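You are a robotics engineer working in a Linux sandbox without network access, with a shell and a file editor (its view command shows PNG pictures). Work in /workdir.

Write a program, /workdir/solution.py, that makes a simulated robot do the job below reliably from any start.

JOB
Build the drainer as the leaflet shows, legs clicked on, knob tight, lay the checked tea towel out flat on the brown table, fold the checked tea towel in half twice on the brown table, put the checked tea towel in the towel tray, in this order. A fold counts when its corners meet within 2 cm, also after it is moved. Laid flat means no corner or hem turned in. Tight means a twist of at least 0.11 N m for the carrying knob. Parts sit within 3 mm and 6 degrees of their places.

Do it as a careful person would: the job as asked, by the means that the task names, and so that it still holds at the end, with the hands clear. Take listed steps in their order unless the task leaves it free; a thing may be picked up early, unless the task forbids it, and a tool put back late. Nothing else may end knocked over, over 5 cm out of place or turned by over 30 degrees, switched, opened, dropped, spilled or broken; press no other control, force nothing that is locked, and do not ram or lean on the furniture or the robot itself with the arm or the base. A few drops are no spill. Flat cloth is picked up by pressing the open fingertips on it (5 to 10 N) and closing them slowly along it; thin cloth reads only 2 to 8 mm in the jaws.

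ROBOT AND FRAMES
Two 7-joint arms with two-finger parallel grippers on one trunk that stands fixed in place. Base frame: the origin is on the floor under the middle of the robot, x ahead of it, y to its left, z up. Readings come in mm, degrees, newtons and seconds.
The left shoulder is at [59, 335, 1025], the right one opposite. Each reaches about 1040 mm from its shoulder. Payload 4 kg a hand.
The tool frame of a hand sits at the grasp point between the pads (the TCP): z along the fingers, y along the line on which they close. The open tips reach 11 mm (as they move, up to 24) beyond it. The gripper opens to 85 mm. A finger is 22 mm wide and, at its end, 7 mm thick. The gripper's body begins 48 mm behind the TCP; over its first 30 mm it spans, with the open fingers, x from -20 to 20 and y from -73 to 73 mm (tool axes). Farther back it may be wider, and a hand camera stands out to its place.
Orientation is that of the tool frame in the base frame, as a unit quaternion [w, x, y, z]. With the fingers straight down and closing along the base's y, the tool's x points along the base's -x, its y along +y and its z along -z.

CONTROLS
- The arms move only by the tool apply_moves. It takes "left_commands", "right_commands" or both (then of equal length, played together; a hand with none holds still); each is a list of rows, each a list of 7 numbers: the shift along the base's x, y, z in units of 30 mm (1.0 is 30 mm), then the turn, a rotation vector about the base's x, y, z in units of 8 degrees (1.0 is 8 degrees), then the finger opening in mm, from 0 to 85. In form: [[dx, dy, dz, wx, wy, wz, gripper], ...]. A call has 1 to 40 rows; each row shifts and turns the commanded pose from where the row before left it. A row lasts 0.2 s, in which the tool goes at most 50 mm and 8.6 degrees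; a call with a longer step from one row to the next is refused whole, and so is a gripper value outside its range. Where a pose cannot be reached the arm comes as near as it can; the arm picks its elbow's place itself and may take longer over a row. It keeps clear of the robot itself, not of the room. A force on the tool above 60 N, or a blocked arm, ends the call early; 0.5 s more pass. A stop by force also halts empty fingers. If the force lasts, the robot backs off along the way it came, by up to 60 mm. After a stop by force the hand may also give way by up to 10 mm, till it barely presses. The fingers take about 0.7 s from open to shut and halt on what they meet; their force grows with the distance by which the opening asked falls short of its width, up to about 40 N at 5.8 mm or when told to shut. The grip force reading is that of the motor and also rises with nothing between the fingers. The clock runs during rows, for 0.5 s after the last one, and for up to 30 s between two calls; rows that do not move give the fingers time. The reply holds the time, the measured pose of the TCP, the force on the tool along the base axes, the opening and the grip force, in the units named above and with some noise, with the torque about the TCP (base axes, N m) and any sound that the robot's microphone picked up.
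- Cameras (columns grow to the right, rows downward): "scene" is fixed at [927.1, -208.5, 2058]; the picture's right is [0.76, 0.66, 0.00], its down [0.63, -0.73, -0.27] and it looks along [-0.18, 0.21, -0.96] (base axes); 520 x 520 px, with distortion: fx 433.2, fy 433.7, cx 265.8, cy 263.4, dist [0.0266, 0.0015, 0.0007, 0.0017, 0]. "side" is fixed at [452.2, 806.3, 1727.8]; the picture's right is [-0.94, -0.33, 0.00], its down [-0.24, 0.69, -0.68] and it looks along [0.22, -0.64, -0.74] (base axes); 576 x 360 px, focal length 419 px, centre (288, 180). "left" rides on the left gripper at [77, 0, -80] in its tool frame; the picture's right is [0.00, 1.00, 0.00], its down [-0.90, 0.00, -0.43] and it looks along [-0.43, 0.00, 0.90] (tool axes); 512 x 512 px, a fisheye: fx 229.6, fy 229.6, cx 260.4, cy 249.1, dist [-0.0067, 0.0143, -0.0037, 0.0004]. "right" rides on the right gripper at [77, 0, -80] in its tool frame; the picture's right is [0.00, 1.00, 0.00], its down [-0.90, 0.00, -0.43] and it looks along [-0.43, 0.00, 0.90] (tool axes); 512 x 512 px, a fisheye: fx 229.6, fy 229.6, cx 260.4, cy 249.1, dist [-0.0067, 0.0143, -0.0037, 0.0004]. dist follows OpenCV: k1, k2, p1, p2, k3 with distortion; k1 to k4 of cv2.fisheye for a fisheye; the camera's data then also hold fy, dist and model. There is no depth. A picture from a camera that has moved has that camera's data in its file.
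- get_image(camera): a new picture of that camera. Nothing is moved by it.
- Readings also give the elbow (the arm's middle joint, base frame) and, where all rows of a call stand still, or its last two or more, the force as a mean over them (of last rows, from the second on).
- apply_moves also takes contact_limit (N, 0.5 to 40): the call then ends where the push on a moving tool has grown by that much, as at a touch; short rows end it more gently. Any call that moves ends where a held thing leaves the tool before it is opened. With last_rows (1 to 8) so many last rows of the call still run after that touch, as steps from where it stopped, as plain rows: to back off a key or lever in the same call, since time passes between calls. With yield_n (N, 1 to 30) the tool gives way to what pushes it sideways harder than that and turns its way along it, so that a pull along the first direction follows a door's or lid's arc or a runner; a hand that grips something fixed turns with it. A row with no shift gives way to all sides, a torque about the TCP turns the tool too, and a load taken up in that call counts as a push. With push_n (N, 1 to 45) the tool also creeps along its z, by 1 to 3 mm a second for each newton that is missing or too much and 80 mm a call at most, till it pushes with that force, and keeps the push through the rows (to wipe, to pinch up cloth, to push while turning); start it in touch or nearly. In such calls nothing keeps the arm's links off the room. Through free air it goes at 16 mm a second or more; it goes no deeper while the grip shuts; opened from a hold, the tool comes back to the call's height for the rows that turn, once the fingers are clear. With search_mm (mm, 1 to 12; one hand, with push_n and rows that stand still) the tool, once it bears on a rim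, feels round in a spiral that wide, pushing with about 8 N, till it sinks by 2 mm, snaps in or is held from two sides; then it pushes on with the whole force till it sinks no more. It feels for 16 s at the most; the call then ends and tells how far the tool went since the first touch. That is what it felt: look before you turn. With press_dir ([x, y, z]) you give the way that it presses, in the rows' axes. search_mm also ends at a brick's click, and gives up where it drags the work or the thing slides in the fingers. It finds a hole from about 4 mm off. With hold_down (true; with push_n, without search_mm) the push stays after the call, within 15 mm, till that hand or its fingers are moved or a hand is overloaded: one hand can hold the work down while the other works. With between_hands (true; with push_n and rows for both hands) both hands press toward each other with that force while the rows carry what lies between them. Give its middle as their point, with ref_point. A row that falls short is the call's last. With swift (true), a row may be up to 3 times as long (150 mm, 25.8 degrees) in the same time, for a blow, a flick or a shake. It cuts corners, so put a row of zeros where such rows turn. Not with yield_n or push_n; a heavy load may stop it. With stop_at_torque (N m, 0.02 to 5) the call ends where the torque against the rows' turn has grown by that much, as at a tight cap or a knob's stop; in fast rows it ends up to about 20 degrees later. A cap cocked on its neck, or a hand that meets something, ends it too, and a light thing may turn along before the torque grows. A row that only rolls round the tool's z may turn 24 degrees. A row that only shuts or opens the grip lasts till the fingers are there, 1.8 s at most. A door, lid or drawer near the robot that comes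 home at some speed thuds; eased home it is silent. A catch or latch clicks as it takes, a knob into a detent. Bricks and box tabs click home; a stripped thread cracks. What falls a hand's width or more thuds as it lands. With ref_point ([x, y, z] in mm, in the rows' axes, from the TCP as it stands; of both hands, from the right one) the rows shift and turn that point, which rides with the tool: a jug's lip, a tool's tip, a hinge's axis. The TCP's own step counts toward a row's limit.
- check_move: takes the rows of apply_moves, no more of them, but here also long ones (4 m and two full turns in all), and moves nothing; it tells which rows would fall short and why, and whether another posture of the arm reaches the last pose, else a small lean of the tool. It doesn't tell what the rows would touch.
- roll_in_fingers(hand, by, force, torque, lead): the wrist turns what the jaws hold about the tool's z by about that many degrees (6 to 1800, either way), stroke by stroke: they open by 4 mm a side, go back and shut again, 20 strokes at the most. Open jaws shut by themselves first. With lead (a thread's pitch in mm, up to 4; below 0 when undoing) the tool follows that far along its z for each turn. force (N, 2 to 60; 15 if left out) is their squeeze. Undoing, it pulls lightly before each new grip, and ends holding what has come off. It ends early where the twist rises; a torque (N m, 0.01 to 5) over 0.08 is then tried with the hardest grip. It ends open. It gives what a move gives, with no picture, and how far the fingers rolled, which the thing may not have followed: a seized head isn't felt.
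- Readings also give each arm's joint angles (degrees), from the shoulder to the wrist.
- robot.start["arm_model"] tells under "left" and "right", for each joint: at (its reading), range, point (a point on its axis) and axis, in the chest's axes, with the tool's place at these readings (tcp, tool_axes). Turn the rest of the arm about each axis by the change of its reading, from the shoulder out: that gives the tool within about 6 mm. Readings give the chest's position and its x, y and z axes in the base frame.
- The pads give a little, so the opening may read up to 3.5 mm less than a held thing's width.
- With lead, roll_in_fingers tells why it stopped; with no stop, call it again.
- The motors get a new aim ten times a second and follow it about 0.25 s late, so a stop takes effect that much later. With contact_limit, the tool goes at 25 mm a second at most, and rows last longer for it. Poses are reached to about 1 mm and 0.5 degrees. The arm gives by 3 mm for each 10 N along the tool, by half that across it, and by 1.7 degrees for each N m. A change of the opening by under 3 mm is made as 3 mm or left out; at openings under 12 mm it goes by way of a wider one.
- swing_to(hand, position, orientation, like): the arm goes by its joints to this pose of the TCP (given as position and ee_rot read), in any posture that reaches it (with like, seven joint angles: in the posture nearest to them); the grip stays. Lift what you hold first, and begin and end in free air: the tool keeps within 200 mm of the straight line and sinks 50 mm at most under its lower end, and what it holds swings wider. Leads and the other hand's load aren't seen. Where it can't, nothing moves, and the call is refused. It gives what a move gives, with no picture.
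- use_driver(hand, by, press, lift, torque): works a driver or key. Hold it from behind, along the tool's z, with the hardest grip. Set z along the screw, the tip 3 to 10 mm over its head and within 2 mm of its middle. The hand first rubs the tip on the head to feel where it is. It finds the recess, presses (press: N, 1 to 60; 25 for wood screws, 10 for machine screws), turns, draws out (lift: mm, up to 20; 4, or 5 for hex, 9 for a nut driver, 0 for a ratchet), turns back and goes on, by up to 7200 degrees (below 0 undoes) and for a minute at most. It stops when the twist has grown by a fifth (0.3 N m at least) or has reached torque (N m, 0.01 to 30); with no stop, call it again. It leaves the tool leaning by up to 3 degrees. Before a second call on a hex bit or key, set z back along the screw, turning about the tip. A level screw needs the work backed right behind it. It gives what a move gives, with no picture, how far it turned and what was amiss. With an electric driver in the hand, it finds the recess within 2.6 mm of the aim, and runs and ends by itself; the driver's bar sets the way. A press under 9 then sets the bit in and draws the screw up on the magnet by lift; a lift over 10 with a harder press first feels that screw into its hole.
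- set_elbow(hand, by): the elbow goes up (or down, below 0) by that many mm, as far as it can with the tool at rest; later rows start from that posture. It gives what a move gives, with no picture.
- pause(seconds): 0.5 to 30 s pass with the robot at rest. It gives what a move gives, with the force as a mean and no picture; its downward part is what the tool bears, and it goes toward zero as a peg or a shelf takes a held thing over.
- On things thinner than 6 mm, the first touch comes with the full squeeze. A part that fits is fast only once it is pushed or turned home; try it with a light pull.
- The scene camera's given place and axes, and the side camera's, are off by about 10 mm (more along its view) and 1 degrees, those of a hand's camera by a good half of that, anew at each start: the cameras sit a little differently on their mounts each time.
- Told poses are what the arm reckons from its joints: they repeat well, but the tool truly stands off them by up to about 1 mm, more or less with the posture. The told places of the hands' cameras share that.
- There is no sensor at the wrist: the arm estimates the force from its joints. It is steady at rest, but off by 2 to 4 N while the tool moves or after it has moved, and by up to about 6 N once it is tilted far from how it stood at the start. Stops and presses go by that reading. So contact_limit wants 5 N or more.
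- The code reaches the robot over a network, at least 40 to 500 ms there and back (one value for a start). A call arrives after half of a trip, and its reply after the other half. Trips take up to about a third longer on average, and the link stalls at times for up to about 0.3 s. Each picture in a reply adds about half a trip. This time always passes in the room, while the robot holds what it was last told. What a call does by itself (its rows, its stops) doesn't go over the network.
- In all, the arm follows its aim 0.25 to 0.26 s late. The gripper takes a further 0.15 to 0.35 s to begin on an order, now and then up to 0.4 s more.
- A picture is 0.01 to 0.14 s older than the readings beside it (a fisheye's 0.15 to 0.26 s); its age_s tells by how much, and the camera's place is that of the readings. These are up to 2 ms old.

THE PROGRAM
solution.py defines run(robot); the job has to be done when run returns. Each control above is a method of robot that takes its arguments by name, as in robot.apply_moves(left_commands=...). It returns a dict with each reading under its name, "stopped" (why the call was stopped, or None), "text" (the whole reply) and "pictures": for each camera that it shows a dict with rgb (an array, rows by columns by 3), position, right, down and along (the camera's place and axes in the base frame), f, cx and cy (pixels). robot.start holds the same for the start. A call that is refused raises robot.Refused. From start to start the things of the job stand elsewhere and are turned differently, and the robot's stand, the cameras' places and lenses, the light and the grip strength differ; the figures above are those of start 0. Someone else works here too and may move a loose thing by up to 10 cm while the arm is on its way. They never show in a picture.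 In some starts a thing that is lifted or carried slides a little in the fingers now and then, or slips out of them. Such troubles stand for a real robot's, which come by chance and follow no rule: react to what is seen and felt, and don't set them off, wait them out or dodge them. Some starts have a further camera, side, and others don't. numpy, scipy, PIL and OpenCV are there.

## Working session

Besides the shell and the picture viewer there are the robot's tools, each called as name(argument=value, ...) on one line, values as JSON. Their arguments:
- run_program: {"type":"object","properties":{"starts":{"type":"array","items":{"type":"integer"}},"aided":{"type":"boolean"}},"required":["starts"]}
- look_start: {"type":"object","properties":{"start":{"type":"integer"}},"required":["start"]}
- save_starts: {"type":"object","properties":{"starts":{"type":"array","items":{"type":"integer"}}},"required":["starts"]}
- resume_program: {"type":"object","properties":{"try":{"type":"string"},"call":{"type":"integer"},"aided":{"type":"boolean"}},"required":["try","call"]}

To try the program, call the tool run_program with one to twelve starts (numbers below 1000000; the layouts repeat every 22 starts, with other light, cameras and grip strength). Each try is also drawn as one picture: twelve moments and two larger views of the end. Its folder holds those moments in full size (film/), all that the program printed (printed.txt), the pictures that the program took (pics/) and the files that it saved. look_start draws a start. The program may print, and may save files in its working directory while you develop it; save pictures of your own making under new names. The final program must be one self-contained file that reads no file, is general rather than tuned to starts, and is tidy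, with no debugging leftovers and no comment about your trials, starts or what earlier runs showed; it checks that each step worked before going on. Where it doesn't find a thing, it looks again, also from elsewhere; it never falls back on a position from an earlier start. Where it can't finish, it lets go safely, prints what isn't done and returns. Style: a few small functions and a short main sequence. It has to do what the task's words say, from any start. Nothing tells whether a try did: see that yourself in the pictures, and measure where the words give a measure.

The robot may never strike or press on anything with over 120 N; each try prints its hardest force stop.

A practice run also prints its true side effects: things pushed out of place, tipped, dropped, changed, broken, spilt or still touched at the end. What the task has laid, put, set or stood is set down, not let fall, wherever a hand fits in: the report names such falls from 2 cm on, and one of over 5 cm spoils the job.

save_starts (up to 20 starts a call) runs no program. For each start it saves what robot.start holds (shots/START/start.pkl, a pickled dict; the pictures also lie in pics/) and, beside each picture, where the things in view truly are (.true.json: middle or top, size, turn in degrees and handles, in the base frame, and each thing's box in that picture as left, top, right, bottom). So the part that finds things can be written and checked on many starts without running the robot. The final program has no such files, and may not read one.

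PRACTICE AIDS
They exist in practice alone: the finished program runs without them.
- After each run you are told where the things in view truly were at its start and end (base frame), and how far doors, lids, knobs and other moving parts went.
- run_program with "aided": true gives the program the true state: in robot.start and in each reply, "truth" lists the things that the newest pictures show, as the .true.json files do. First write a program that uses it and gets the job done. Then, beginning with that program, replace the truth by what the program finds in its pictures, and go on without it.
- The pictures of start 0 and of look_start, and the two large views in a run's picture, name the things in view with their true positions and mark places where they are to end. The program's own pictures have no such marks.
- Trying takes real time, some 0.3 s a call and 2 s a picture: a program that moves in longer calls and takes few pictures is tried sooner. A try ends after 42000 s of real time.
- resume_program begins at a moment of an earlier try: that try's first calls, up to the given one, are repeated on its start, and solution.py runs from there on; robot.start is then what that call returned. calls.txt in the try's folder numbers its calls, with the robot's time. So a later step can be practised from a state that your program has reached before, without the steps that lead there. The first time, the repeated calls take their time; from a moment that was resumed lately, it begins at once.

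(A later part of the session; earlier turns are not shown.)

```bash
cd /workdir; ls runs; cat dev/exp3.py
```

```text
003_start0
004_start0
005_start0
006_start0
007_start0
008_start1
008_start2
008_start3
008_start4
008_start5
008_start6
009_start1
009_start10
009_start11
009_start13
009_start15
009_start16
009_start2
009_start3
009_start5
009_start6
010_start0
010_start1
010_start13
010_start14
010_start15
010_start16
010_start19
010_start2
010_start3
010_start5
010_start6
011_start0
011_start1
011_start13
011_start14
011_start15
011_start16
011_start19
011_start2
011_start3
011_start5
011_start6

def redness(pic, G):
    im = ndimage.gaussian_filter(sample(pic, G), (.7, .7, 0)) + 4
    a, b = np.log(im[..., 0] / im[..., 1]), np.log(im[..., 1] / im[..., 2])
    d = a - 1.5 * b
    wood = (a > .15) & (b > .15) & (a < .75) & (np.abs(d + .2) < .4)
    return np.where((a + b > .25) & (im[..., 0] > 45), d - np.median(d[wood]), 0)
def towel_mask(pics, z):
    G = grid((440, -560), (1100, 560), z, 2)
    m = np.where(G[..., 1] > -20, redness(pics[0], G), redness(pics[1], G)) > .42
    m = cv2.morphologyEx(cv2.morphologyEx(m.astype(np.uint8), cv2.MORPH_OPEN, disc(1)), cv2.MORPH_CLOSE, disc(7))
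    lab, n = ndimage.label(ndimage.binary_fill_holes(m))
    return G[..., :2], lab == 1 + np.argmax(ndimage.sum(m, lab, range(1, n + 1)))

def on_cloth(h, xy, heading, lean=0, z=0):
    p = pose_of(h, xy, TABLE + z, heading, unit(heading) * lean, heading)
    return shifted(p, z=11 * np.sin(np.radians(np.linalg.norm(p[4:]))))
def pinch(A, P, w, f=8, tag='', rows=6):
    P = {h: shifted(p, z=3 - tip_loss(w)) for h, p in P.items()}
    A.move({h: [shifted(A.aim[h], z=max(0, 815 - A.aim[h][2])), shifted(p, z=70), shifted(p, z=20), shifted(p, z=6), p] for h, p in P.items()}, opening=w)
    A.fingers(list(P), [w] * 3 + list(np.linspace(w, 0, rows + 1)[1:]) + [0], **(dict(push_n=f, press_dir=[0, 0, -1]) if f else {}))
    A.move({h: shifted(A.aim[h], z=20) for h in P}, step=10)
    log(tag, 't', A.reply['time'], 'w', w, 'f', f, [(h[0], np.int32(p[:2]).tolist(), np.int32(p[3:]).tolist(), A.width(h)) for h, p in P.items()], (A.reply['stopped'] or '')[:60])
    return [A.width(h) for h in P]
def look(A, name, z=742):
    A.move({h: [shifted(A.aim[h], z=max(0, 840 - A.aim[h][2])), pose_of(h, (594, SIDE[h] * 150 - 20), 996, 0, (10, 0))] for h in HANDS}, opening=85)
    return (*towel_mask([snap(A, h, name + h) for h in HANDS], z), towel(A, name))
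def best_spot(XY, mask, aim, closing, w, margin):
    room = ndimage.distance_transform_edt(mask) * 2
    d = closing * (w / 2 + 4) / 2
    ok = np.minimum(ndimage.shift(room, d, order=1), ndimage.shift(room, -d, order=1)) >= margin
    ok &= (XY[..., 0] > 512) & (XY[..., 1] > -300 + w / 2 + 14)
    return XY[ok][np.argmax(XY[ok] @ aim)]
def stretch(A, most=520):
    gap = A.aim['left'][1] - A.aim['right'][1]
    A.move({h: shifted(A.aim[h], y=(most - gap) / 2 * SIDE[h]) for h in HANDS}, step=5, contact_limit=5)
    gap = A.aim['left'][1] - A.aim['right'][1]; log('gap', gap, [A.width(h) for h in HANDS])
    return gap
def let_go(A, hands, w, spread=0, press=0):
    push = dict(push_n=press, press_dir=[0, 0, -1]) if press else {}
    if press: A.fingers(hands, [0] * 2, **push)
    if spread: A.play({h: [(shifted(A.aim[h], y=SIDE[h] * spread * s), w * s) for s in (.2, .4, .6, .8, 1, 1)] for h in hands}, **push)
    else: A.fingers(hands, [w])
    A.move({h: [shifted(A.aim[h], z=15), shifted(A.aim[h], z=70)] for h in hands}, step=30)
def corner_pinch(A, XY, mask, side, P):
    (_, _), (a, b), ang = cv2.minAreaRect(XY[mask].astype(np.float32))
    head = float(np.clip(wrap(ang + (90 if a > b else 0), 180), -30, 30)); v = unit(head); u = unit(head + 90); w = P['w']
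    for extra in (0, 8):
        xy = {h: best_spot(XY, mask, SIDE[h] * u + side * v, u, w, P['m'] + extra) for h in HANDS}
        if min(pinch(A, {h: on_cloth(h, xy[h], head, 12) for h in HANDS}, w + extra, tag='corners')) > .8: return True
        A.move({h: shifted(A.aim[h], z=-12) for h in HANDS}); let_go(A, HANDS, w + 10)
def lay(A, side, P, heads=(0, 0), half=185):
    def at(x, z, lean): return {h: pose_of(h, (x, -22 + SIDE[h] * half), z, hd, (lean, 0)) for h, hd in zip(HANDS, heads)}
    def through(*way, **k): A.move({h: [p[h] for p in way] for h in HANDS}, **k)
    A.move({h: shifted(A.aim[h], z=80) for h in HANDS})
    through(at(760, 1150, 35) if side < 0 else at(640, 1150, 20))
    half = (stretch(A) - 6) / 2
    if side < 0:
        through(at(900, 1170, 55)); A.fingers(HANDS, [0] * 2); towel(A, 'hang')
        through(at(870, 1120, 52), at(790, 1075, 45), at(560, 830, 25), at(475, 765, 20), step=30); let_go(A, HANDS, 30)
    else:
        through(at(455, 1150, 10)); A.fingers(HANDS, [0] * 2); towel(A, 'hang')
        through(at(455, 1040, 10), at(500, 950, 10), at(720, 810, 15), at(845, 760, 24), at(875, 748, 24), step=30); let_go(A, HANDS, P['wr'], P['spread'], P['press'])
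def flat(C):
    if C is None: return False
    s = [np.linalg.norm(C[i] - C[i - 1]) for i in range(4)]; d = [np.linalg.norm(C[0] - C[2]), np.linalg.norm(C[1] - C[3])]
    log('sides', np.array(s), np.array(d))
    return min(d) > 600 and C[:, 2].max() < 756
def spread_of(E): return None if E is None else np.array([np.linalg.norm(E[i] - E[j]) for i in range(4) for j in range(i)])
def run(robot):
    k = layout(robot); A = Arms(robot)
    keys = 'first spot h0 h1 z w0 f0  w m wr spread press  w1 in1 w2 carry rim'.split()
    P = dict(zip(keys, {
        0: ('Z', (792, -75), -35, 45, 0, 32, 8,   32, 12, 44, 20, 7, 36, 14, 60, 'edge', 1),
        1: ('Z', (795, -110), -35, 45, 0, 32, 8,  32, 12, 36, 16, 7, 40, 16, 70, 'top', 0),
        2: ('Z', (785, -75), 15, 105, 0, 32, 8,   32, 12, 50, 25, 5, 36, 18, 50, 'top', 1),
        3: ('Y', (781, -22), 45, 135, 9, 36, 0,   32, 12, 44, 20, 7, 36, 14, 60, 'edge', 0),
        5: ('Y', (768, -7), 45, 135, 6, 50, 0,    32, 12, 40, 20, 5, 40, 12, 70, 'top', 1),
        6: ('Y', (772, -11), 45, 135, 1, 60, 0,   36, 12, 44, 20, 7, 32, 16, 60, 'edge', 1),
        13: ('Y', (781, -22), 45, 135, 0, 36, 8,  32, 10, 44, 20, 7, 36, 14, 50, 'top', 0),
        14: ('X1', (815, -95), -30, 60, 0, 32, 8, 32, 12, 44, 20, 7, 36, 14, 60, 'top', 1),
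        15: ('X2', (805, -85), -30, 60, 0, 32, 8, 32, 12, 40, 18, 6, 40, 14, 70, 'edge', 0),
        16: ('Y', (775, -24), 10, 100, 4, 40, 0,  32, 12, 44, 20, 7, 36, 14, 60, 'top', 1),
        19: ('Z', (785, -75), 15, 0, 0, 32, 8,    32, 12, 44, 20, 7, 36, 14, 60, 'edge', 1)}[k])); log(P)
    clear_table(A)
    A.move({h: pose_of(h, (650, SIDE[h] * 170), 900, 0, (10, 0)) for h in HANDS})
    L = on_cloth('left', (794, 104), -15, 20); R = on_cloth('right', P['spot'], P['h0'], 12, P['z'])
    if P['first'] != 'X1':
        pinch(A, {'left': L}, 32, tag='c3'); A.move({'left': A.aim['left'] + [0, 10, 0, 0, 0, -28]})
    if pinch(A, {'right': R}, P['w0'], P['f0'], 'flap')[0] < .8:
        let_go(A, ['right'], 40); pinch(A, {'right': on_cloth('right', (781, -22), 45, 12, 4)}, 40, 4, 'flap again')
    towel(A, 'held'); snap(A, 'right', 'held')
    if P['first'][0] == 'X':
        way = {'right': [shifted(A.aim['right'], z=50), pose_of('right', (720, -170), 810, P['h1'], (10, 0)), pose_of('right', (600, -200), 750, P['h1'])]}
        if P['first'] == 'X2': way['left'] = [shifted(A.aim['left'], z=30), pose_of('left', (720, 130), 800, 0, (10, 0)), pose_of('left', (560, 150), 750, 0)]
        A.move(way, step=30); let_go(A, list(way), 40)
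        XY, mask, C = look(A, 'o0')
        if not corner_pinch(A, XY, mask, -1, P): return
        lay(A, -1, P, half=170)
    else:
        A.move({'right': A.aim['right'] + [0, -60, 50, 20, 0, 0]})
        lay(A, -1, P, (0, P['h1']), 170)
    XY, mask, C = look(A, 'o1')
    if not corner_pinch(A, XY, mask, 1, P): return
    lay(A, 1, P)
    XY, mask, C = look(A, 'o2')
    if not flat(C): return
    near, far = [sorted(p, key=lambda i: -C[i, 1]) for p in sorted([(0, 1), (2, 3)], key=lambda p: C[list(p), 0].sum())]
    M = {h: (C[i, :2] + C[j, :2]) / 2 for h, i, j in zip(HANDS, near, far)}; u = M['left'] - M['right']; u /= np.linalg.norm(u)
    for extra in (0, 10):
        if min(pinch(A, {h: on_cloth(h, M[h] - SIDE[h] * u * (P['in1'] + extra), bearing(-SIDE[h] * u)) for h in HANDS}, P['w1'] + extra, tag='fold1')) > .8: break
        A.move({h: shifted(A.aim[h], z=-15) for h in HANDS}); let_go(A, HANDS, P['w1'] + 10)
    half = np.linalg.norm(M['left'] - M['right']) / 2 - P['in1'] - extra
    def at(x, z): return {h: pose_of(h, (x, -22 + SIDE[h] * half), z, -90 * SIDE[h]) for h in HANDS}
    def through(*way, **k): A.move({h: [p[h] for p in way] for h in HANDS}, **k)
    through(at(680, 850), at(620, 960), at(460, 960), step=30); towel(A, 'f1 hang')
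    through(at(460, 830), at(520, 785), at(690, 760), at(705, 750), step=25); let_go(A, HANDS, 16)
    XY, mask, D = look(A, 'f1')
    if D is None: return
    log('fold1 err', np.array([D[i] - D[j] for i, j in zip(near, far)]))
    ends = [(D[i, :2] + D[j, :2]) / 2 for i, j in zip(near, far)]; u = ends[0] - ends[1]; u /= np.linalg.norm(u); v = unit(bearing(u) - 90)
    mid = (ends[0] + ends[1]) / 2 + v * 91; h = 'right'
    A.move({'left': pose_of('left', (470, 380), 1010, 0, (10, 0))})
    for w, f in ((P['w2'], 8), (80, 12)):
        if pinch(A, {h: on_cloth(h, mid, bearing(v), 0, 1)}, w, f, 'fold2', rows=8)[0] > 2.8 or f > 10: break
        A.move({h: shifted(A.aim[h], z=-15)}); let_go(A, [h], w)
    def at(x, y, z, head=90): return pose_of(h, (x, y), z, head)
    A.move({h: [at(*mid, 880, bearing(v)), at(*mid, 1020, bearing(v))]}, step=30); towel(A, 'f2 hang')
    A.move({h: at(460, -150, 1020)}, step=30, turn=6); A.fingers([h], [0] * 2); snap(A, 'side', 'f2hang')
    A.move({h: [at(460, -150, 870), at(530, -150, 800), at(750, -150, 765), at(770, -150, 753)]}, step=25); let_go(A, [h], 20)
    XY, mask, E = look(A, 'f2'); log('fold2 spread', spread_of(E))
    A.move({'left': pose_of('left', (470, 380), 1010, 0, (10, 0))})
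    pts = XY[mask]; x0 = np.percentile(pts[:, 0], 99); y0 = np.median(pts[pts[:, 0] > x0 - 60, 1])
    for w, f, back in ((60, 8, {'edge': 18, 'top': 42}[P['carry']]), (60, 12, 50)):
        if pinch(A, {h: pose_of(h, (x0 - back, y0), TABLE + 4, 90)}, w, f, 'carry', rows=8)[0] > 5 or f > 10: break
        A.move({h: shifted(A.aim[h], z=-15)}); let_go(A, [h], w)
    A.move({h: [at(x0 - 90, y0, 900), at(x0 - 180, y0, 1040), at(520, -420, 1040)]}, step=30); towel(A, 'carry hang'); snap(A, 'side', 'carryhang'); log('w', A.width(h))
    way = [at(490, -420, 940), at(580, -420, 840)] if P['rim'] else [at(570, -420, 1020), at(620, -420, 975)]
    A.move({h: way + [at(780, -420, 790), at(815, -420, 762)]}, step=25); show(A, 'in tray', [h]); let_go(A, [h], 30)
    A.move({h: pose_of(h, (594, -420), 996, 0, (10, 0))}, opening=85); snap(A, h, 'end')
    log('end spread', spread_of(towel(A, 'end')))
```

```bash
cd /workdir; cat src/a_head.py src/b_motion.py src/c_camera.py dev/dbg.py
```

```text
import itertools

import cv2
import numpy as np
from scipy import ndimage, optimize
from scipy.spatial.transform import Rotation

HANDS = ("left", "right")
SIDE = {"left": 1, "right": -1}
SHOULDER = {hand: np.array([59.0, 335.0 * SIDE[hand], 1025.0]) for hand in HANDS}
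FINGERS_DOWN = Rotation.from_quat([0, 1, 0, 0])
TIP = 24.0            # from the TCP to the shut fingertips
HAND_LENGTH = 333.5   # from the wrist to the shut fingertips
REACH = 700.0         # from the shoulder to the wrist
TABLE = 740.0


# ---------------------------------------------------------------- motion
# A pose holds the place of the shut fingertips, the hand's yaw, and its lean:
# a level vector that points where the fingers point, as long as the angle.

def unit(degrees):
    return np.array([np.cos(np.radians(degrees)), np.sin(np.radians(degrees))])


def bearing(v):
    return np.degrees(np.arctan2(v[1], v[0]))


def wrap(degrees, period=360.0):
    return (degrees + period / 2) % period - period / 2


def leaning(lean):
    return Rotation.from_rotvec([lean[1], -lean[0], 0], degrees=True)


def turn_of(pose):
    return leaning(pose[4:6]) * Rotation.from_euler("z", pose[3], degrees=True) * FINGERS_DOWN


def tip_loss(width):
    """How much shorter the fingers are at this opening."""
    return np.interp(width, [16, 34, 52, 85], [0, 1, 3.7, 13])


def shifted(pose, x=0.0, y=0.0, z=0.0):
    return pose + np.array([x, y, z, 0, 0, 0])


def reach_needed(hand, pose):
    return np.linalg.norm(pose[:3] - turn_of(pose).apply([0, 0, HAND_LENGTH]) - SHOULDER[hand])


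def pose_of(hand, xy, z, heading=0.0, lean=(0.0, 0.0), towards=None):
    """A pose with the camera on the side of `heading`, leaning on `towards` until it is in reach."""
    pose = np.array([xy[0], xy[1], z, heading + 180 * SIDE[hand], *lean], float)
    way = unit(bearing(pose[:2] - SHOULDER[hand][:2]) if towards is None else towards)
    while reach_needed(hand, pose) > REACH and np.linalg.norm(pose[4:]) < 80:
        pose[4:] += way
    return pose


class Arms:
    """Plays paths of poses on the two arms and keeps the newest readings."""

    def __init__(self, robot):
        self.robot = robot
        self.opening = {h: float(np.clip(robot.start[h + "_width"], 0, 85)) for h in HANDS}
        self.aim = {h: np.zeros(6) for h in HANDS}
        self.take(robot.start)

    def pose(self, hand):
        w, x, y, z = self.reply[hand + "_ee_rot"]
        turn = Rotation.from_quat([x, y, z, w])
        along = turn.apply([0, 0, 1])
        lean = unit(bearing(along)) * np.degrees(np.arccos(np.clip(-along[2], -1, 1)))
        yaw = bearing((leaning(lean).inv() * turn).apply([-1, 0, 0]))
        yaw = self.aim[hand][3] + wrap(yaw - self.aim[hand][3])
        return np.array([*(self.reply[hand + "_position"] + TIP * along), yaw, *lean])

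    def width(self, hand):
        return self.reply[hand + "_width"]

    def force(self, hand):
        return np.array(self.reply[hand + "_contact_force"])

    def heard(self, sound):
        return any(line.startswith("heard") and sound in line for line in self.reply["text"].splitlines())

    def take(self, reply, exact=False):
        """Note a reply. After a plain move the aim is only nudged towards the noisy reading."""
        self.reply = reply
        for hand in HANDS:
            if not exact:
                forearm = np.array(reply[hand + "_position"][:2]) - reply[hand + "_elbow"][:2]
                self.aim[hand][3] = bearing(forearm) + SIDE[hand] * (180 - reply[hand + "_joint angles"][6])
            error = self.pose(hand) - self.aim[hand]
            self.aim[hand] += error * (0.3 if exact and np.abs(error).max() < 2.5 else 1.0)

    def row(self, hand, pose, opening):
        before, after = turn_of(self.aim[hand]), turn_of(pose)
        shift = pose[:3] - self.aim[hand][:3] - after.apply([0, 0, TIP]) + before.apply([0, 0, TIP])
        turn = (after * before.inv()).as_rotvec(degrees=True)
        self.aim[hand], self.opening[hand] = np.array(pose, float), opening
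        return [*map(float, shift / 30), *map(float, turn / 8), float(opening)]

    def play(self, tracks, **options):
        """Play one pose and opening per row for each hand; False if that was cut short."""
        for first in range(0, len(next(iter(tracks.values()))), 40):
            commands = {hand + "_commands": [self.row(hand, *step) for step in track[first:first + 40]]
                        for hand, track in tracks.items()}
            reply = self.robot.apply_moves(**commands, **options)
            self.take(reply, exact=not reply["stopped"] and "push_n" not in options)
            if reply["stopped"]:
                return False
        return True

    def move(self, paths, opening=None, step=45.0, turn=8.0, **options):
        """Move each hand in `paths` through its poses, the hands keeping pace with each other."""
        paths = {h: [self.aim[h], *np.atleast_2d(p)] for h, p in paths.items()}
        tracks = {h: [] for h in paths}
        for k in range(1, len(next(iter(paths.values())))):
            spans = [p[k] - p[k - 1] for p in paths.values()]
            rows = max(max(np.linalg.norm(s[:3]) / step, np.linalg.norm(s[3:]) / turn) for s in spans)
            shares = np.linspace(0, 1, max(1, int(np.ceil(rows))) + 1)[1:]
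            for (hand, path), span in zip(paths.items(), spans):
                width = self.opening[hand] if opening is None else opening
                tracks[hand] += [(path[k - 1] + s * span, width) for s in shares]
        return self.play(tracks, **options)

    def fingers(self, hands, openings, **options):
        """Stand still while the fingers go through these openings, one per row."""
        return self.play({h: [(self.aim[h].copy(), w) for w in openings] for h in hands}, **options)

    def picture(self, camera):
        return self.robot.get_image(camera=camera)["pictures"][camera]


# ---------------------------------------------------------------- cameras

def project(pic, points):
    """Pixels (column, row) of points in the base frame."""
    local = (np.asarray(points, float) - pic["position"]) @ np.array([pic["right"], pic["down"], pic["along"]]).T
    x, y, z = np.moveaxis(local, -1, 0)
    k = pic.get("dist", [0] * 5)
    if pic.get("model") == "fisheye":
        r = np.hypot(x, y) + 1e-9
        t = np.arctan2(r, z)
        scale = t * np.polyval([k[3], k[2], k[1], k[0], 1], t * t) / r
        u, v = x * scale, y * scale
    else:
        x, y = x / np.maximum(z, 1), y / np.maximum(z, 1)
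        r2 = x * x + y * y
        gain = np.polyval([k[4], k[1], k[0], 1], r2)
        u = x * gain + 2 * k[2] * x * y + k[3] * (r2 + 2 * x * x)
        v = y * gain + 2 * k[3] * x * y + k[2] * (r2 + 2 * y * y)
    return np.stack([pic["f"] * u + pic["cx"], pic.get("fy", pic["f"]) * v + pic["cy"]], -1)


def sample(pic, points, image=None):
    """What the picture shows at a two-dimensional array of points."""
    pixels = project(pic, points).astype(np.float32)
    image = pic["rgb"].astype(np.float32) if image is None else image
    return cv2.remap(image, pixels[..., 0], pixels[..., 1], cv2.INTER_LINEAR)


def grid(low, high, z, grain):
    x, y = np.meshgrid(np.arange(low[0], high[0], grain), np.arange(low[1], high[1], grain), indexing="ij")
    return np.stack([x, y, np.full(x.shape, float(z))], -1)


def disc(radius):
    return cv2.getStructuringElement(cv2.MORPH_ELLIPSE, (2 * int(radius) + 1,) * 2)


# ---------------------------------------------------------------- DEV ONLY
import pickle, time
LOG = open("log.txt", "w")
def log(*a):
    print(*[np.round(x, 1).tolist() if isinstance(x, (np.ndarray, float)) else x for x in a], file=LOG, flush=True)
def show(A, tag, hands=HANDS):
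    r = A.reply
    extra = [l[:90] for l in r['text'].split('\n') if not l.startswith(('time', 'left_', 'right_', 'chest', 'left j', 'right j', 'stopped'))]
    for h in hands:
        log(tag, h[0], 't', r.get('time'), A.pose(h), 'F', r[h + '_contact_force'], 'w', r[h + '_width'], r[h + '_finger_force'], 'j7', r[h + '_joint angles'][6], (r['stopped'] or '')[:70], extra or '')
def truth(A, cam='scene'):
    return A.robot.get_image(camera=cam)['truth']
def towel(A, tag=''):
    for cam in ('scene', 'side', 'left', 'right'):
        for t in truth(A, cam):
            if 'checked' in t['name']:
                log(tag, 't', A.reply.get('time'), np.int32(t['own_corners']).tolist(), 'open', str(t['lies_open']), 'top', t['top_z'])
                return np.array(t['own_corners'], float)
def snap(A, cam, name):
    pic = A.picture(cam)
    pickle.dump(pic, open(name + '.pkl', 'wb'))
    return pic
BASES = [(610,358),(622,393),(617,394),(618,369),(598,336),(610,387),(621,420),(601,355),(610,360),(615,342),(613,371),(612,368),(621,352),(627,373),(608,363),(622,400),(618,418),(616,348),(614,362),(614,406),(614,421),(614,411)]
def layout(robot):
    b = [t for t in robot.start['truth'] if t['name'] == 'drainer base'][0]['centre'][:2]
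    return int(np.argmin(np.linalg.norm(np.array(BASES) - b, axis=1)))
def clear_table(A):
    names = ('cutlery cup', 'drainer leg', 'carrying knob', 'marker ring')
    home = {h: pose_of(h, (474, 230 * SIDE[h]), 936, 0, (10, 0)) for h in HANDS}
    A.move(home, swift=True, step=100, turn=24)
    def job(h, t):
        x, y, _ = t['centre']
        az = bearing(np.array([x - 59, y - 335 * SIDE[h]])); lean = max(0, (np.hypot(x - 59, y - 335 * SIDE[h]) - 660) / 5)
        z = {98: 822, 66: 790, 9: 743}[int(max(t['size'][2], 9))] if t.get('tilt', 0) < 30 else 743; w = min(85, t['size'][0] + 18)
        g = pose_of(h, (x, y), z, az * (lean > 0), unit(az) * lean); up = shifted(g, z=861 - g[2] + (45 if z > 800 else 0))
        out = up.copy(); out[0] = 430; out[1] = SIDE[h] * max(y * SIDE[h], 110)
        a = A.aim[h]
        tr = [(a + (up - a) * s, w) for s in (.25, .5, .75, 1)] + [(up + (g - up) * s, w) for s in (.4, .8, 1, 1)] + [(g, 0)] * 3 + [(g + (up - g) * s, 0) for s in (.5, 1)]
        return tr + [(up + (out - up) * s, 0) for s in (.33, .66, 1, 1)] + [(out, w + 5)]
    T = [t for t in A.robot.start['truth'] if t['name'] in names]
    for sweep in range(3):
        for group in ([t for t in T if t['name'] == names[0]], [t for t in T if t['name'] != names[0]]):
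            group.sort(key=lambda t: -t['centre'][1])
            while group:
                a = group.pop(0); far = [t for t in group if a['centre'][1] - t['centre'][1] > 175 and t['centre'][1] < 90 and a['centre'][1] > -60]
                if far:
                    group.remove(far[0]); A.play({'left': job('left', a), 'right': job('right', far[0])}, swift=True)
                else:
                    h = 'left' if a['centre'][1] > 20 else 'right'; o = 'right' if h == 'left' else 'left'; tr = job(h, a); b = A.aim[o].copy()
                    A.play({h: tr, o: [(b + (home[o] - b) * min(1, (i + 1) / 3), A.opening[o]) for i in range(len(tr))]}, swift=True)
        T = [t for t in truth(A) if t['name'] in names and t['centre'][2] > 735 and t['centre'][0] > 495]
        log('left over', A.reply['time'], [(t['name'], t['centre']) for t in T])
        if not T: break
```

```bash
cd /workdir; for s in 0 2 3 5 13 15 16 19; do echo == $s; grep -E '^(c3|flap|gap|corners|sides|fold1|fold2|carry|end|f2|w )' runs/011_start$s/log.txt | cut -c1-170; done
```

```text
== 0
c3 t 73.9 w 32 f 8 [('l', [794, 104], [165, 19, -5], 3.2)] 
flap t 87.5 w 32 f 8 [('r', [792, -75], [-215, 22, -16], 2.4)] 
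gap 425.4 [2.8, 2.4]
corners t 119.6 w 32 f 8 [('l', [750, 162], [174, 11, -1], 2.4), ('r', [692, -268], [-185, 11, -1], 2.4)] 
gap 426.8 [2.4, 2.4]
sides [367.1, 511.1, 369.0, 513.1] [630.2, 631.1]
fold1 t 152.7 w 36 f 8 [('l', [707, 224], [88, 0, 0], 2.4), ('r', [698, -260], [-91, 0, 0], 2.4)] 
fold1 err [[-4.0, -2.0, 1.0], [-4.0, -1.0, 2.0]]
fold2 t 183.8 w 60 f 8 [('r', [627, -20], [-179, 0, 0], 6.4)] 
f2 hang t 186.3 [[582, -14, 767], [585, -24, 769], [581, -34, 770], [581, -10, 770]] open 0.06 top 1051.0
f2 t 201.7 [[534, -230, 744], [536, -227, 743], [536, -231, 741], [534, -231, 746]] open 0.25 top 755.0
fold2 spread [3.7, 3.7, 4.5, 2.2, 5.4, 5.4]
carry t 219.6 w 60 f 8 [('r', [788, -164], [-90, 8, 2], 2.4)] 
carry t 232.0 w 60 f 12 [('r', [756, -164], [-90, 3, 0], 2.8)] 
carry hang t 236.9 [[498, -472, 851], [503, -416, 741], [497, -435, 741], [492, -485, 874]] open 0.07 top 1058.0
w 2.8
end t 247.6 [[644, -505, 763], [588, -397, 746], [570, -422, 752], [661, -508, 753]] open 0.21 top 785.0
end spread [122.8, 111.7, 31.4, 19.9, 133.0, 125.2]
== 2
c3 t 58.9 w 32 f 8 [('l', [794, 104], [165, 19, -5], 2.1)] 
flap t 68.4 w 32 f 8 [('r', [785, -75], [-165, 12, 3], 0.0)] 
flap again t 84.0 w 40 f 4 [('r', [781, -22], [-135, 12, 12], 3.1)] 
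gap 418.6 [2.1, 2.1]
corners t 120.8 w 32 f 8 [('l', [762, 192], [180, 12, 0], 2.3), ('r', [746, -250], [-180, 12, 0], 4.8)] 
gap 428.8 [2.3, 2.1]
sides [369.5, 510.3, 364.8, 514.5] [636.8, 623.8]
fold1 t 155.2 w 36 f 8 [('l', [706, 216], [92, 0, 0], 2.3), ('r', [724, -260], [-87, 0, 0], 2.1)] 
fold1 err [[-6.0, -9.0, 2.0], [11.0, -15.0, -7.0]]
fold2 t 183.2 w 50 f 8 [('r', [631, -24], [-178, 0, 0], 3.6)] 
f2 hang t 186.0 [[581, -36, 763], [600, -43, 770], [575, -56, 771], [588, -23, 766]] open 0.06 top 1037.0
f2 t 202.2 [[533, -242, 745], [535, -239, 741], [540, -247, 741], [536, -243, 747]] open 0.25 top 755.0
fold2 spread [5.4, 9.5, 9.4, 3.7, 7.3, 8.2]
carry t 215.1 w 60 f 8 [('r', [748, -166], [-90, 1, 0], 10.1)] 
carry hang t 219.9 [[473, -437, 705], [596, -234, 741], [553, -477, 761], [525, -477, 838]] open 0.15 top 1055.0
w 10.1
end t 230.7 [[508, -480, 745], [600, -241, 741], [683, -428, 746], [626, -494, 745]] open 0.3 top 791.0
end spread [256.1, 182.6, 204.7, 118.8, 254.4, 87.2]
== 3
c3 t 52.7 w 32 f 8 [('l', [794, 104], [165, 19, -5], 1.9)] 
flap t 61.8 w 36 f 0 [('r', [781, -22], [-135, 12, 12], 2.4)] 
gap 410.8 [1.9, 1.9]
corners t 97.3 w 32 f 8 [('l', [758, 210], [180, 12, 0], 5.3), ('r', [766, -238], [-180, 12, 0], 3.1)] 
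gap 427.0 [1.9, 3.1]
sides [369.8, 511.7, 371.7, 513.8] [630.5, 635.0]
fold1 t 129.6 w 36 f 8 [('l', [721, 231], [86, 0, 0], 2.4), ('r', [695, -253], [-93, 0, 0], 2.4)] 
fold1 err [[-6.0, 0.0, 2.0], [-5.0, 2.0, 5.0]]
fold2 t 154.5 w 60 f 8 [('r', [626, -21], [-180, 0, 0], 10.3)] 
f2 hang t 157.0 [[665, 64, 742], [617, -88, 743], [592, -23, 764], [591, 6, 779]] open 0.11 top 1037.0
f2 t 172.8 [[456, -130, 699], [660, -95, 741], [526, -188, 741], [544, -220, 745]] open 0.24 top 778.0
fold2 spread [211.2, 100.1, 163.1, 134.0, 170.6, 36.9]
carry t 190.2 w 60 f 8 [('r', [770, -176], [-90, 5, 1], 1.9)] 
carry t 207.5 w 60 f 12 [('r', [738, -176], [-90, 0, 0], 2.9)] 
carry hang t 212.3 [[453, -411, 762], [592, -302, 771], [525, -478, 865], [504, -462, 882]] open 0.09 top 1074.0
w 2.9
end t 222.4 [[533, -419, 786], [587, -361, 745], [676, -484, 753], [666, -469, 752]] open 0.24 top 801.0
end spread [89.2, 160.5, 152.0, 146.1, 134.0, 18.1]
== 5
c3 t 56.3 w 32 f 8 [('l', [794, 104], [165, 19, -5], 2.0)] 
flap t 75.2 w 50 f 0 [('r', [768, -7], [-135, 11, 11], 2.4)] 
gap 428.1 [2.0, 2.0]
corners t 111.8 w 32 f 8 [('l', [764, 198], [180, 12, 0], 1.5), ('r', [766, -242], [-180, 12, 0], 2.4)] 
gap 428.2 [1.5, 2.4]
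sides [367.0, 492.3, 346.1, 495.0] [617.3, 600.3]
fold1 t 144.1 w 40 f 8 [('l', [718, 219], [89, 0, 0], 2.4), ('r', [713, -250], [-90, 0, 0], 2.4)] 
fold1 err [[-10.0, -15.0, 2.0], [30.0, -17.0, 0.0]]
fold2 t 172.7 w 70 f 8 [('r', [630, -14], [-180, 0, 0], 4.3)] 
f2 hang t 175.2 [[559, -10, 792], [588, -30, 776], [612, -27, 772], [563, 31, 806]] open 0.07 top 1054.0
fold2 spread None
carry t 209.1 w 60 f 8 [('r', [766, -156], [-90, 5, 1], 3.6)] 
carry t 218.8 w 60 f 12 [('r', [758, -156], [-90, 4, 1], 5.6)] 
w 4.8
end t 234.3 [[634, -511, 745], [620, -488, 745], [672, -392, 745], [659, -520, 747]] open 0.23 top 790.0
end spread [26.9, 124.9, 109.2, 26.6, 50.5, 128.7]
== 13
c3 t 53.0 w 32 f 8 [('l', [794, 104], [165, 19, -5], 1.9)] 
flap t 62.4 w 36 f 8 [('r', [781, -22], [-135, 12, 12], 1.9)] 
gap 425.1 [1.9, 1.9]
corners t 101.6 w 32 f 8 [('l', [772, 214], [178, 11, 0], 1.5), ('r', [750, -248], [-181, 11, 0], 0.0)] 
corners t 124.4 w 40 f 8 [('l', [762, 202], [178, 11, 0], 1.9), ('r', [742, -238], [-181, 11, 0], 1.9)] 
gap 428.3 [1.9, 1.9]
sides [371.3, 512.6, 368.5, 514.8] [631.3, 634.7]
fold1 t 162.3 w 36 f 8 [('l', [697, 212], [92, 0, 0], 2.2), ('r', [722, -273], [-87, 0, 0], 2.2)] 
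fold1 err [[-4.0, -2.0, 1.0], [-5.0, 0.0, 4.0]]
fold2 t 190.5 w 50 f 8 [('r', [625, -19], [-180, 0, 0], 1.9)] 
fold2 t 207.6 w 80 f 12 [('r', [625, -19], [-180, 0, 0], 3.3)] 
f2 hang t 210.2 [[571, -19, 781], [576, -32, 783], [568, -39, 801], [567, -20, 798]] open 0.06 top 1065.0
f2 t 226.7 [[550, -242, 743], [553, -239, 741], [569, -247, 741], [563, -249, 746]] open 0.26 top 769.0
fold2 spread [4.7, 19.7, 17.9, 15.1, 15.0, 8.1]
carry t 240.4 w 60 f 8 [('r', [772, -162], [-90, 6, 1], 0.0)] 
carry t 249.9 w 60 f 12 [('r', [764, -162], [-90, 4, 1], 0.0)] 
carry hang t 254.7 [[564, -241, 743], [568, -239, 741], [584, -247, 741], [577, -249, 745]] open 0.26 top 769.0
w 0.0
end t 265.4 [[564, -241, 743], [568, -239, 741], [584, -247, 741], [577, -249, 745]] open 0.26 top 769.0
end spread [4.9, 21.0, 17.9, 15.4, 14.0, 8.3]
== 15
c3 t 58.4 w 32 f 8 [('l', [794, 104], [165, 19, -5], 6.8)] 
flap t 73.0 w 32 f 8 [('r', [805, -85], [-210, 22, -12], 2.1)] 
corners t 96.7 w 32 f 8 [('l', [564, 144], [182, 11, 0], 2.9), ('r', [580, -216], [-177, 11, 0], 2.9)] 
gap 367.8 [2.9, 2.9]
corners t 128.7 w 32 f 8 [('l', [750, 204], [184, 11, 0], 2.5), ('r', [722, -232], [-175, 11, 0], 2.1)] 
gap 426.1 [2.5, 2.1]
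sides [373.0, 512.0, 362.0, 512.1] [632.3, 628.2]
fold1 t 160.4 w 40 f 8 [('l', [705, 214], [90, 0, 0], 2.5), ('r', [708, -269], [-89, 0, 0], 2.5)] 
fold1 err [[-5.0, -1.0, 1.0], [-4.0, 0.0, 2.0]]
fold2 t 191.4 w 70 f 8 [('r', [627, -19], [-180, 0, 0], 4.8)] 
f2 hang t 194.0 [[594, -22, 747], [585, -22, 780], [575, -16, 786], [564, 7, 786]] open 0.07 top 1038.0
f2 t 210.5 [[510, -205, 741], [545, -229, 742], [558, -246, 741], [543, -234, 744]] open 0.25 top 775.0
fold2 spread [42.4, 63.1, 21.4, 44.0, 5.7, 19.4]
carry t 225.4 w 60 f 8 [('r', [770, -162], [-90, 5, 1], 2.9)] 
carry t 240.8 w 60 f 12 [('r', [738, -162], [-90, 0, 0], 6.5)] 
carry hang t 245.8 [[497, -490, 851], [507, -502, 878], [481, -415, 750], [495, -505, 908]] open 0.07 top 1067.0
w 6.5
end t 255.9 [[631, -488, 748], [670, -506, 745], [546, -415, 745], [677, -504, 751]] open 0.24 top 796.0
end spread [43.1, 112.1, 153.8, 48.8, 9.4, 158.5]
== 16
c3 t 58.6 w 32 f 8 [('l', [794, 104], [165, 19, -5], 2.1)] 
flap t 73.5 w 40 f 0 [('r', [775, -24], [-170, 14, 2], 2.9)] 
gap 431.4 [2.1, 2.3]
corners t 108.1 w 32 f 8 [('l', [764, 214], [179, 11, 0], 6.0), ('r', [758, -246], [-180, 11, 0], 1.6)] 
gap 446.5 [1.6, 1.6]
sides [370.1, 511.1, 367.1, 513.0] [628.0, 633.8]
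fold1 t 141.2 w 36 f 8 [('l', [704, 222], [89, 0, 0], 2.3), ('r', [697, -262], [-90, 0, 0], 2.3)] 
fold1 err [[-6.0, 1.0, 2.0], [-5.0, 1.0, 1.0]]
fold2 t 172.3 w 60 f 8 [('r', [627, -21], [-180, 0, 0], 2.9)] 
f2 hang t 174.8 [[631, 48, 741], [638, -94, 741], [565, -38, 791], [591, 4, 781]] open 0.1 top 1037.0
f2 t 190.4 [[459, -124, 709], [470, -71, 744], [551, -196, 741], [542, -185, 744]] open 0.23 top 780.0
fold2 spread [64.5, 121.1, 149.0, 108.8, 134.8, 14.5]
carry t 209.3 w 60 f 8 [('r', [745, -170], [-90, 1, 0], 6.5)] 
carry hang t 214.8 [[463, -381, 748], [517, -331, 746], [508, -478, 881], [501, -458, 860]] open 0.07 top 1071.0
w 6.5
end t 225.8 [[512, -420, 774], [565, -339, 750], [667, -491, 747], [640, -476, 751]] open 0.24 top 789.0
end spread [99.7, 172.6, 183.1, 141.6, 156.2, 31.1]
== 19
c3 t 55.1 w 32 f 8 [('l', [794, 104], [165, 19, -5], 2.1)] 
flap t 64.4 w 32 f 8 [('r', [785, -75], [-165, 12, 3], 1.3)] 
gap 436.0 [1.6, 0.8]
corners t 94.2 w 32 f 8 [('l', [752, 170], [177, 11, 0], 2.3), ('r', [708, -236], [-182, 11, 0], 2.3)] 
gap 426.9 [2.3, 2.3]
sides [371.0, 515.1, 367.1, 514.0] [633.4, 633.0]
fold1 t 130.3 w 36 f 8 [('l', [703, 222], [89, 0, 0], 2.3), ('r', [695, -264], [-90, 0, 0], 2.3)] 
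fold1 err [[-6.0, -1.0, 2.0], [-2.0, 1.0, 3.0]]
fold2 t 156.0 w 60 f 8 [('r', [627, -22], [-180, 0, 0], 9.1)] 
f2 hang t 158.8 [[633, 68, 741], [591, -86, 741], [631, -26, 767], [576, -22, 779]] open 0.11 top 1036.0
f2 t 174.3 [[443, -169, 722], [608, -108, 741], [529, -186, 741], [533, -179, 749]] open 0.21 top 779.0
fold2 spread [176.9, 89.7, 111.0, 94.5, 103.6, 11.4]
carry t 187.5 w 60 f 8 [('r', [772, -174], [-90, 5, 1], 2.3)] 
carry t 204.5 w 60 f 12 [('r', [740, -174], [-90, 0, 0], 2.9)] 
carry hang t 209.0 [[477, -422, 762], [544, -439, 745], [488, -456, 858], [491, -448, 873]] open 0.1 top 1065.0
w 2.9
end t 219.6 [[521, -422, 780], [596, -410, 745], [642, -478, 752], [651, -460, 755]] open 0.24 top 797.0
end spread [83.6, 136.2, 82.4, 137.7, 75.0, 20.3]
```

```bash
cd /workdir; cat scratch/ov.py; python3 scratch/ov.py 011 0,2,3,5 o1,o2,f1,f2 3
```

```text
import sys,os; sys.path.insert(0,'/workdir/dev')
from cam import *
def top(run,name,s=2.4):
    W=int(720/s); H=int(500/s)
    if not os.path.exists(f'{run}/{name}left.pkl'): return np.zeros((H,W,3),np.uint8)
    L=load(f'{run}/{name}left.pkl'); R=load(f'{run}/{name}right.pkl')
    a=planeview(L,[950,320,741],[0,-s,0],[-s,0,0],W,H); b=planeview(R,[950,320,741],[0,-s,0],[-s,0,0],W,H)
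    a[:,int(340/s):]=b[:,int(340/s):]
    cv2.putText(a,run.split('_')[-1][5:]+' '+name,(3,14),0,0.5,(255,255,0),1)
    return a
if __name__=='__main__':
    n=sys.argv[1]; ss=sys.argv[2].split(','); names=sys.argv[3].split(','); s=float(sys.argv[4]) if len(sys.argv)>4 else 2.4
    save('/workdir/v/ov.png',np.vstack([np.hstack([top(f'/workdir/runs/{n}_start{k}',m,s) for m in names]) for k in ss]))
```

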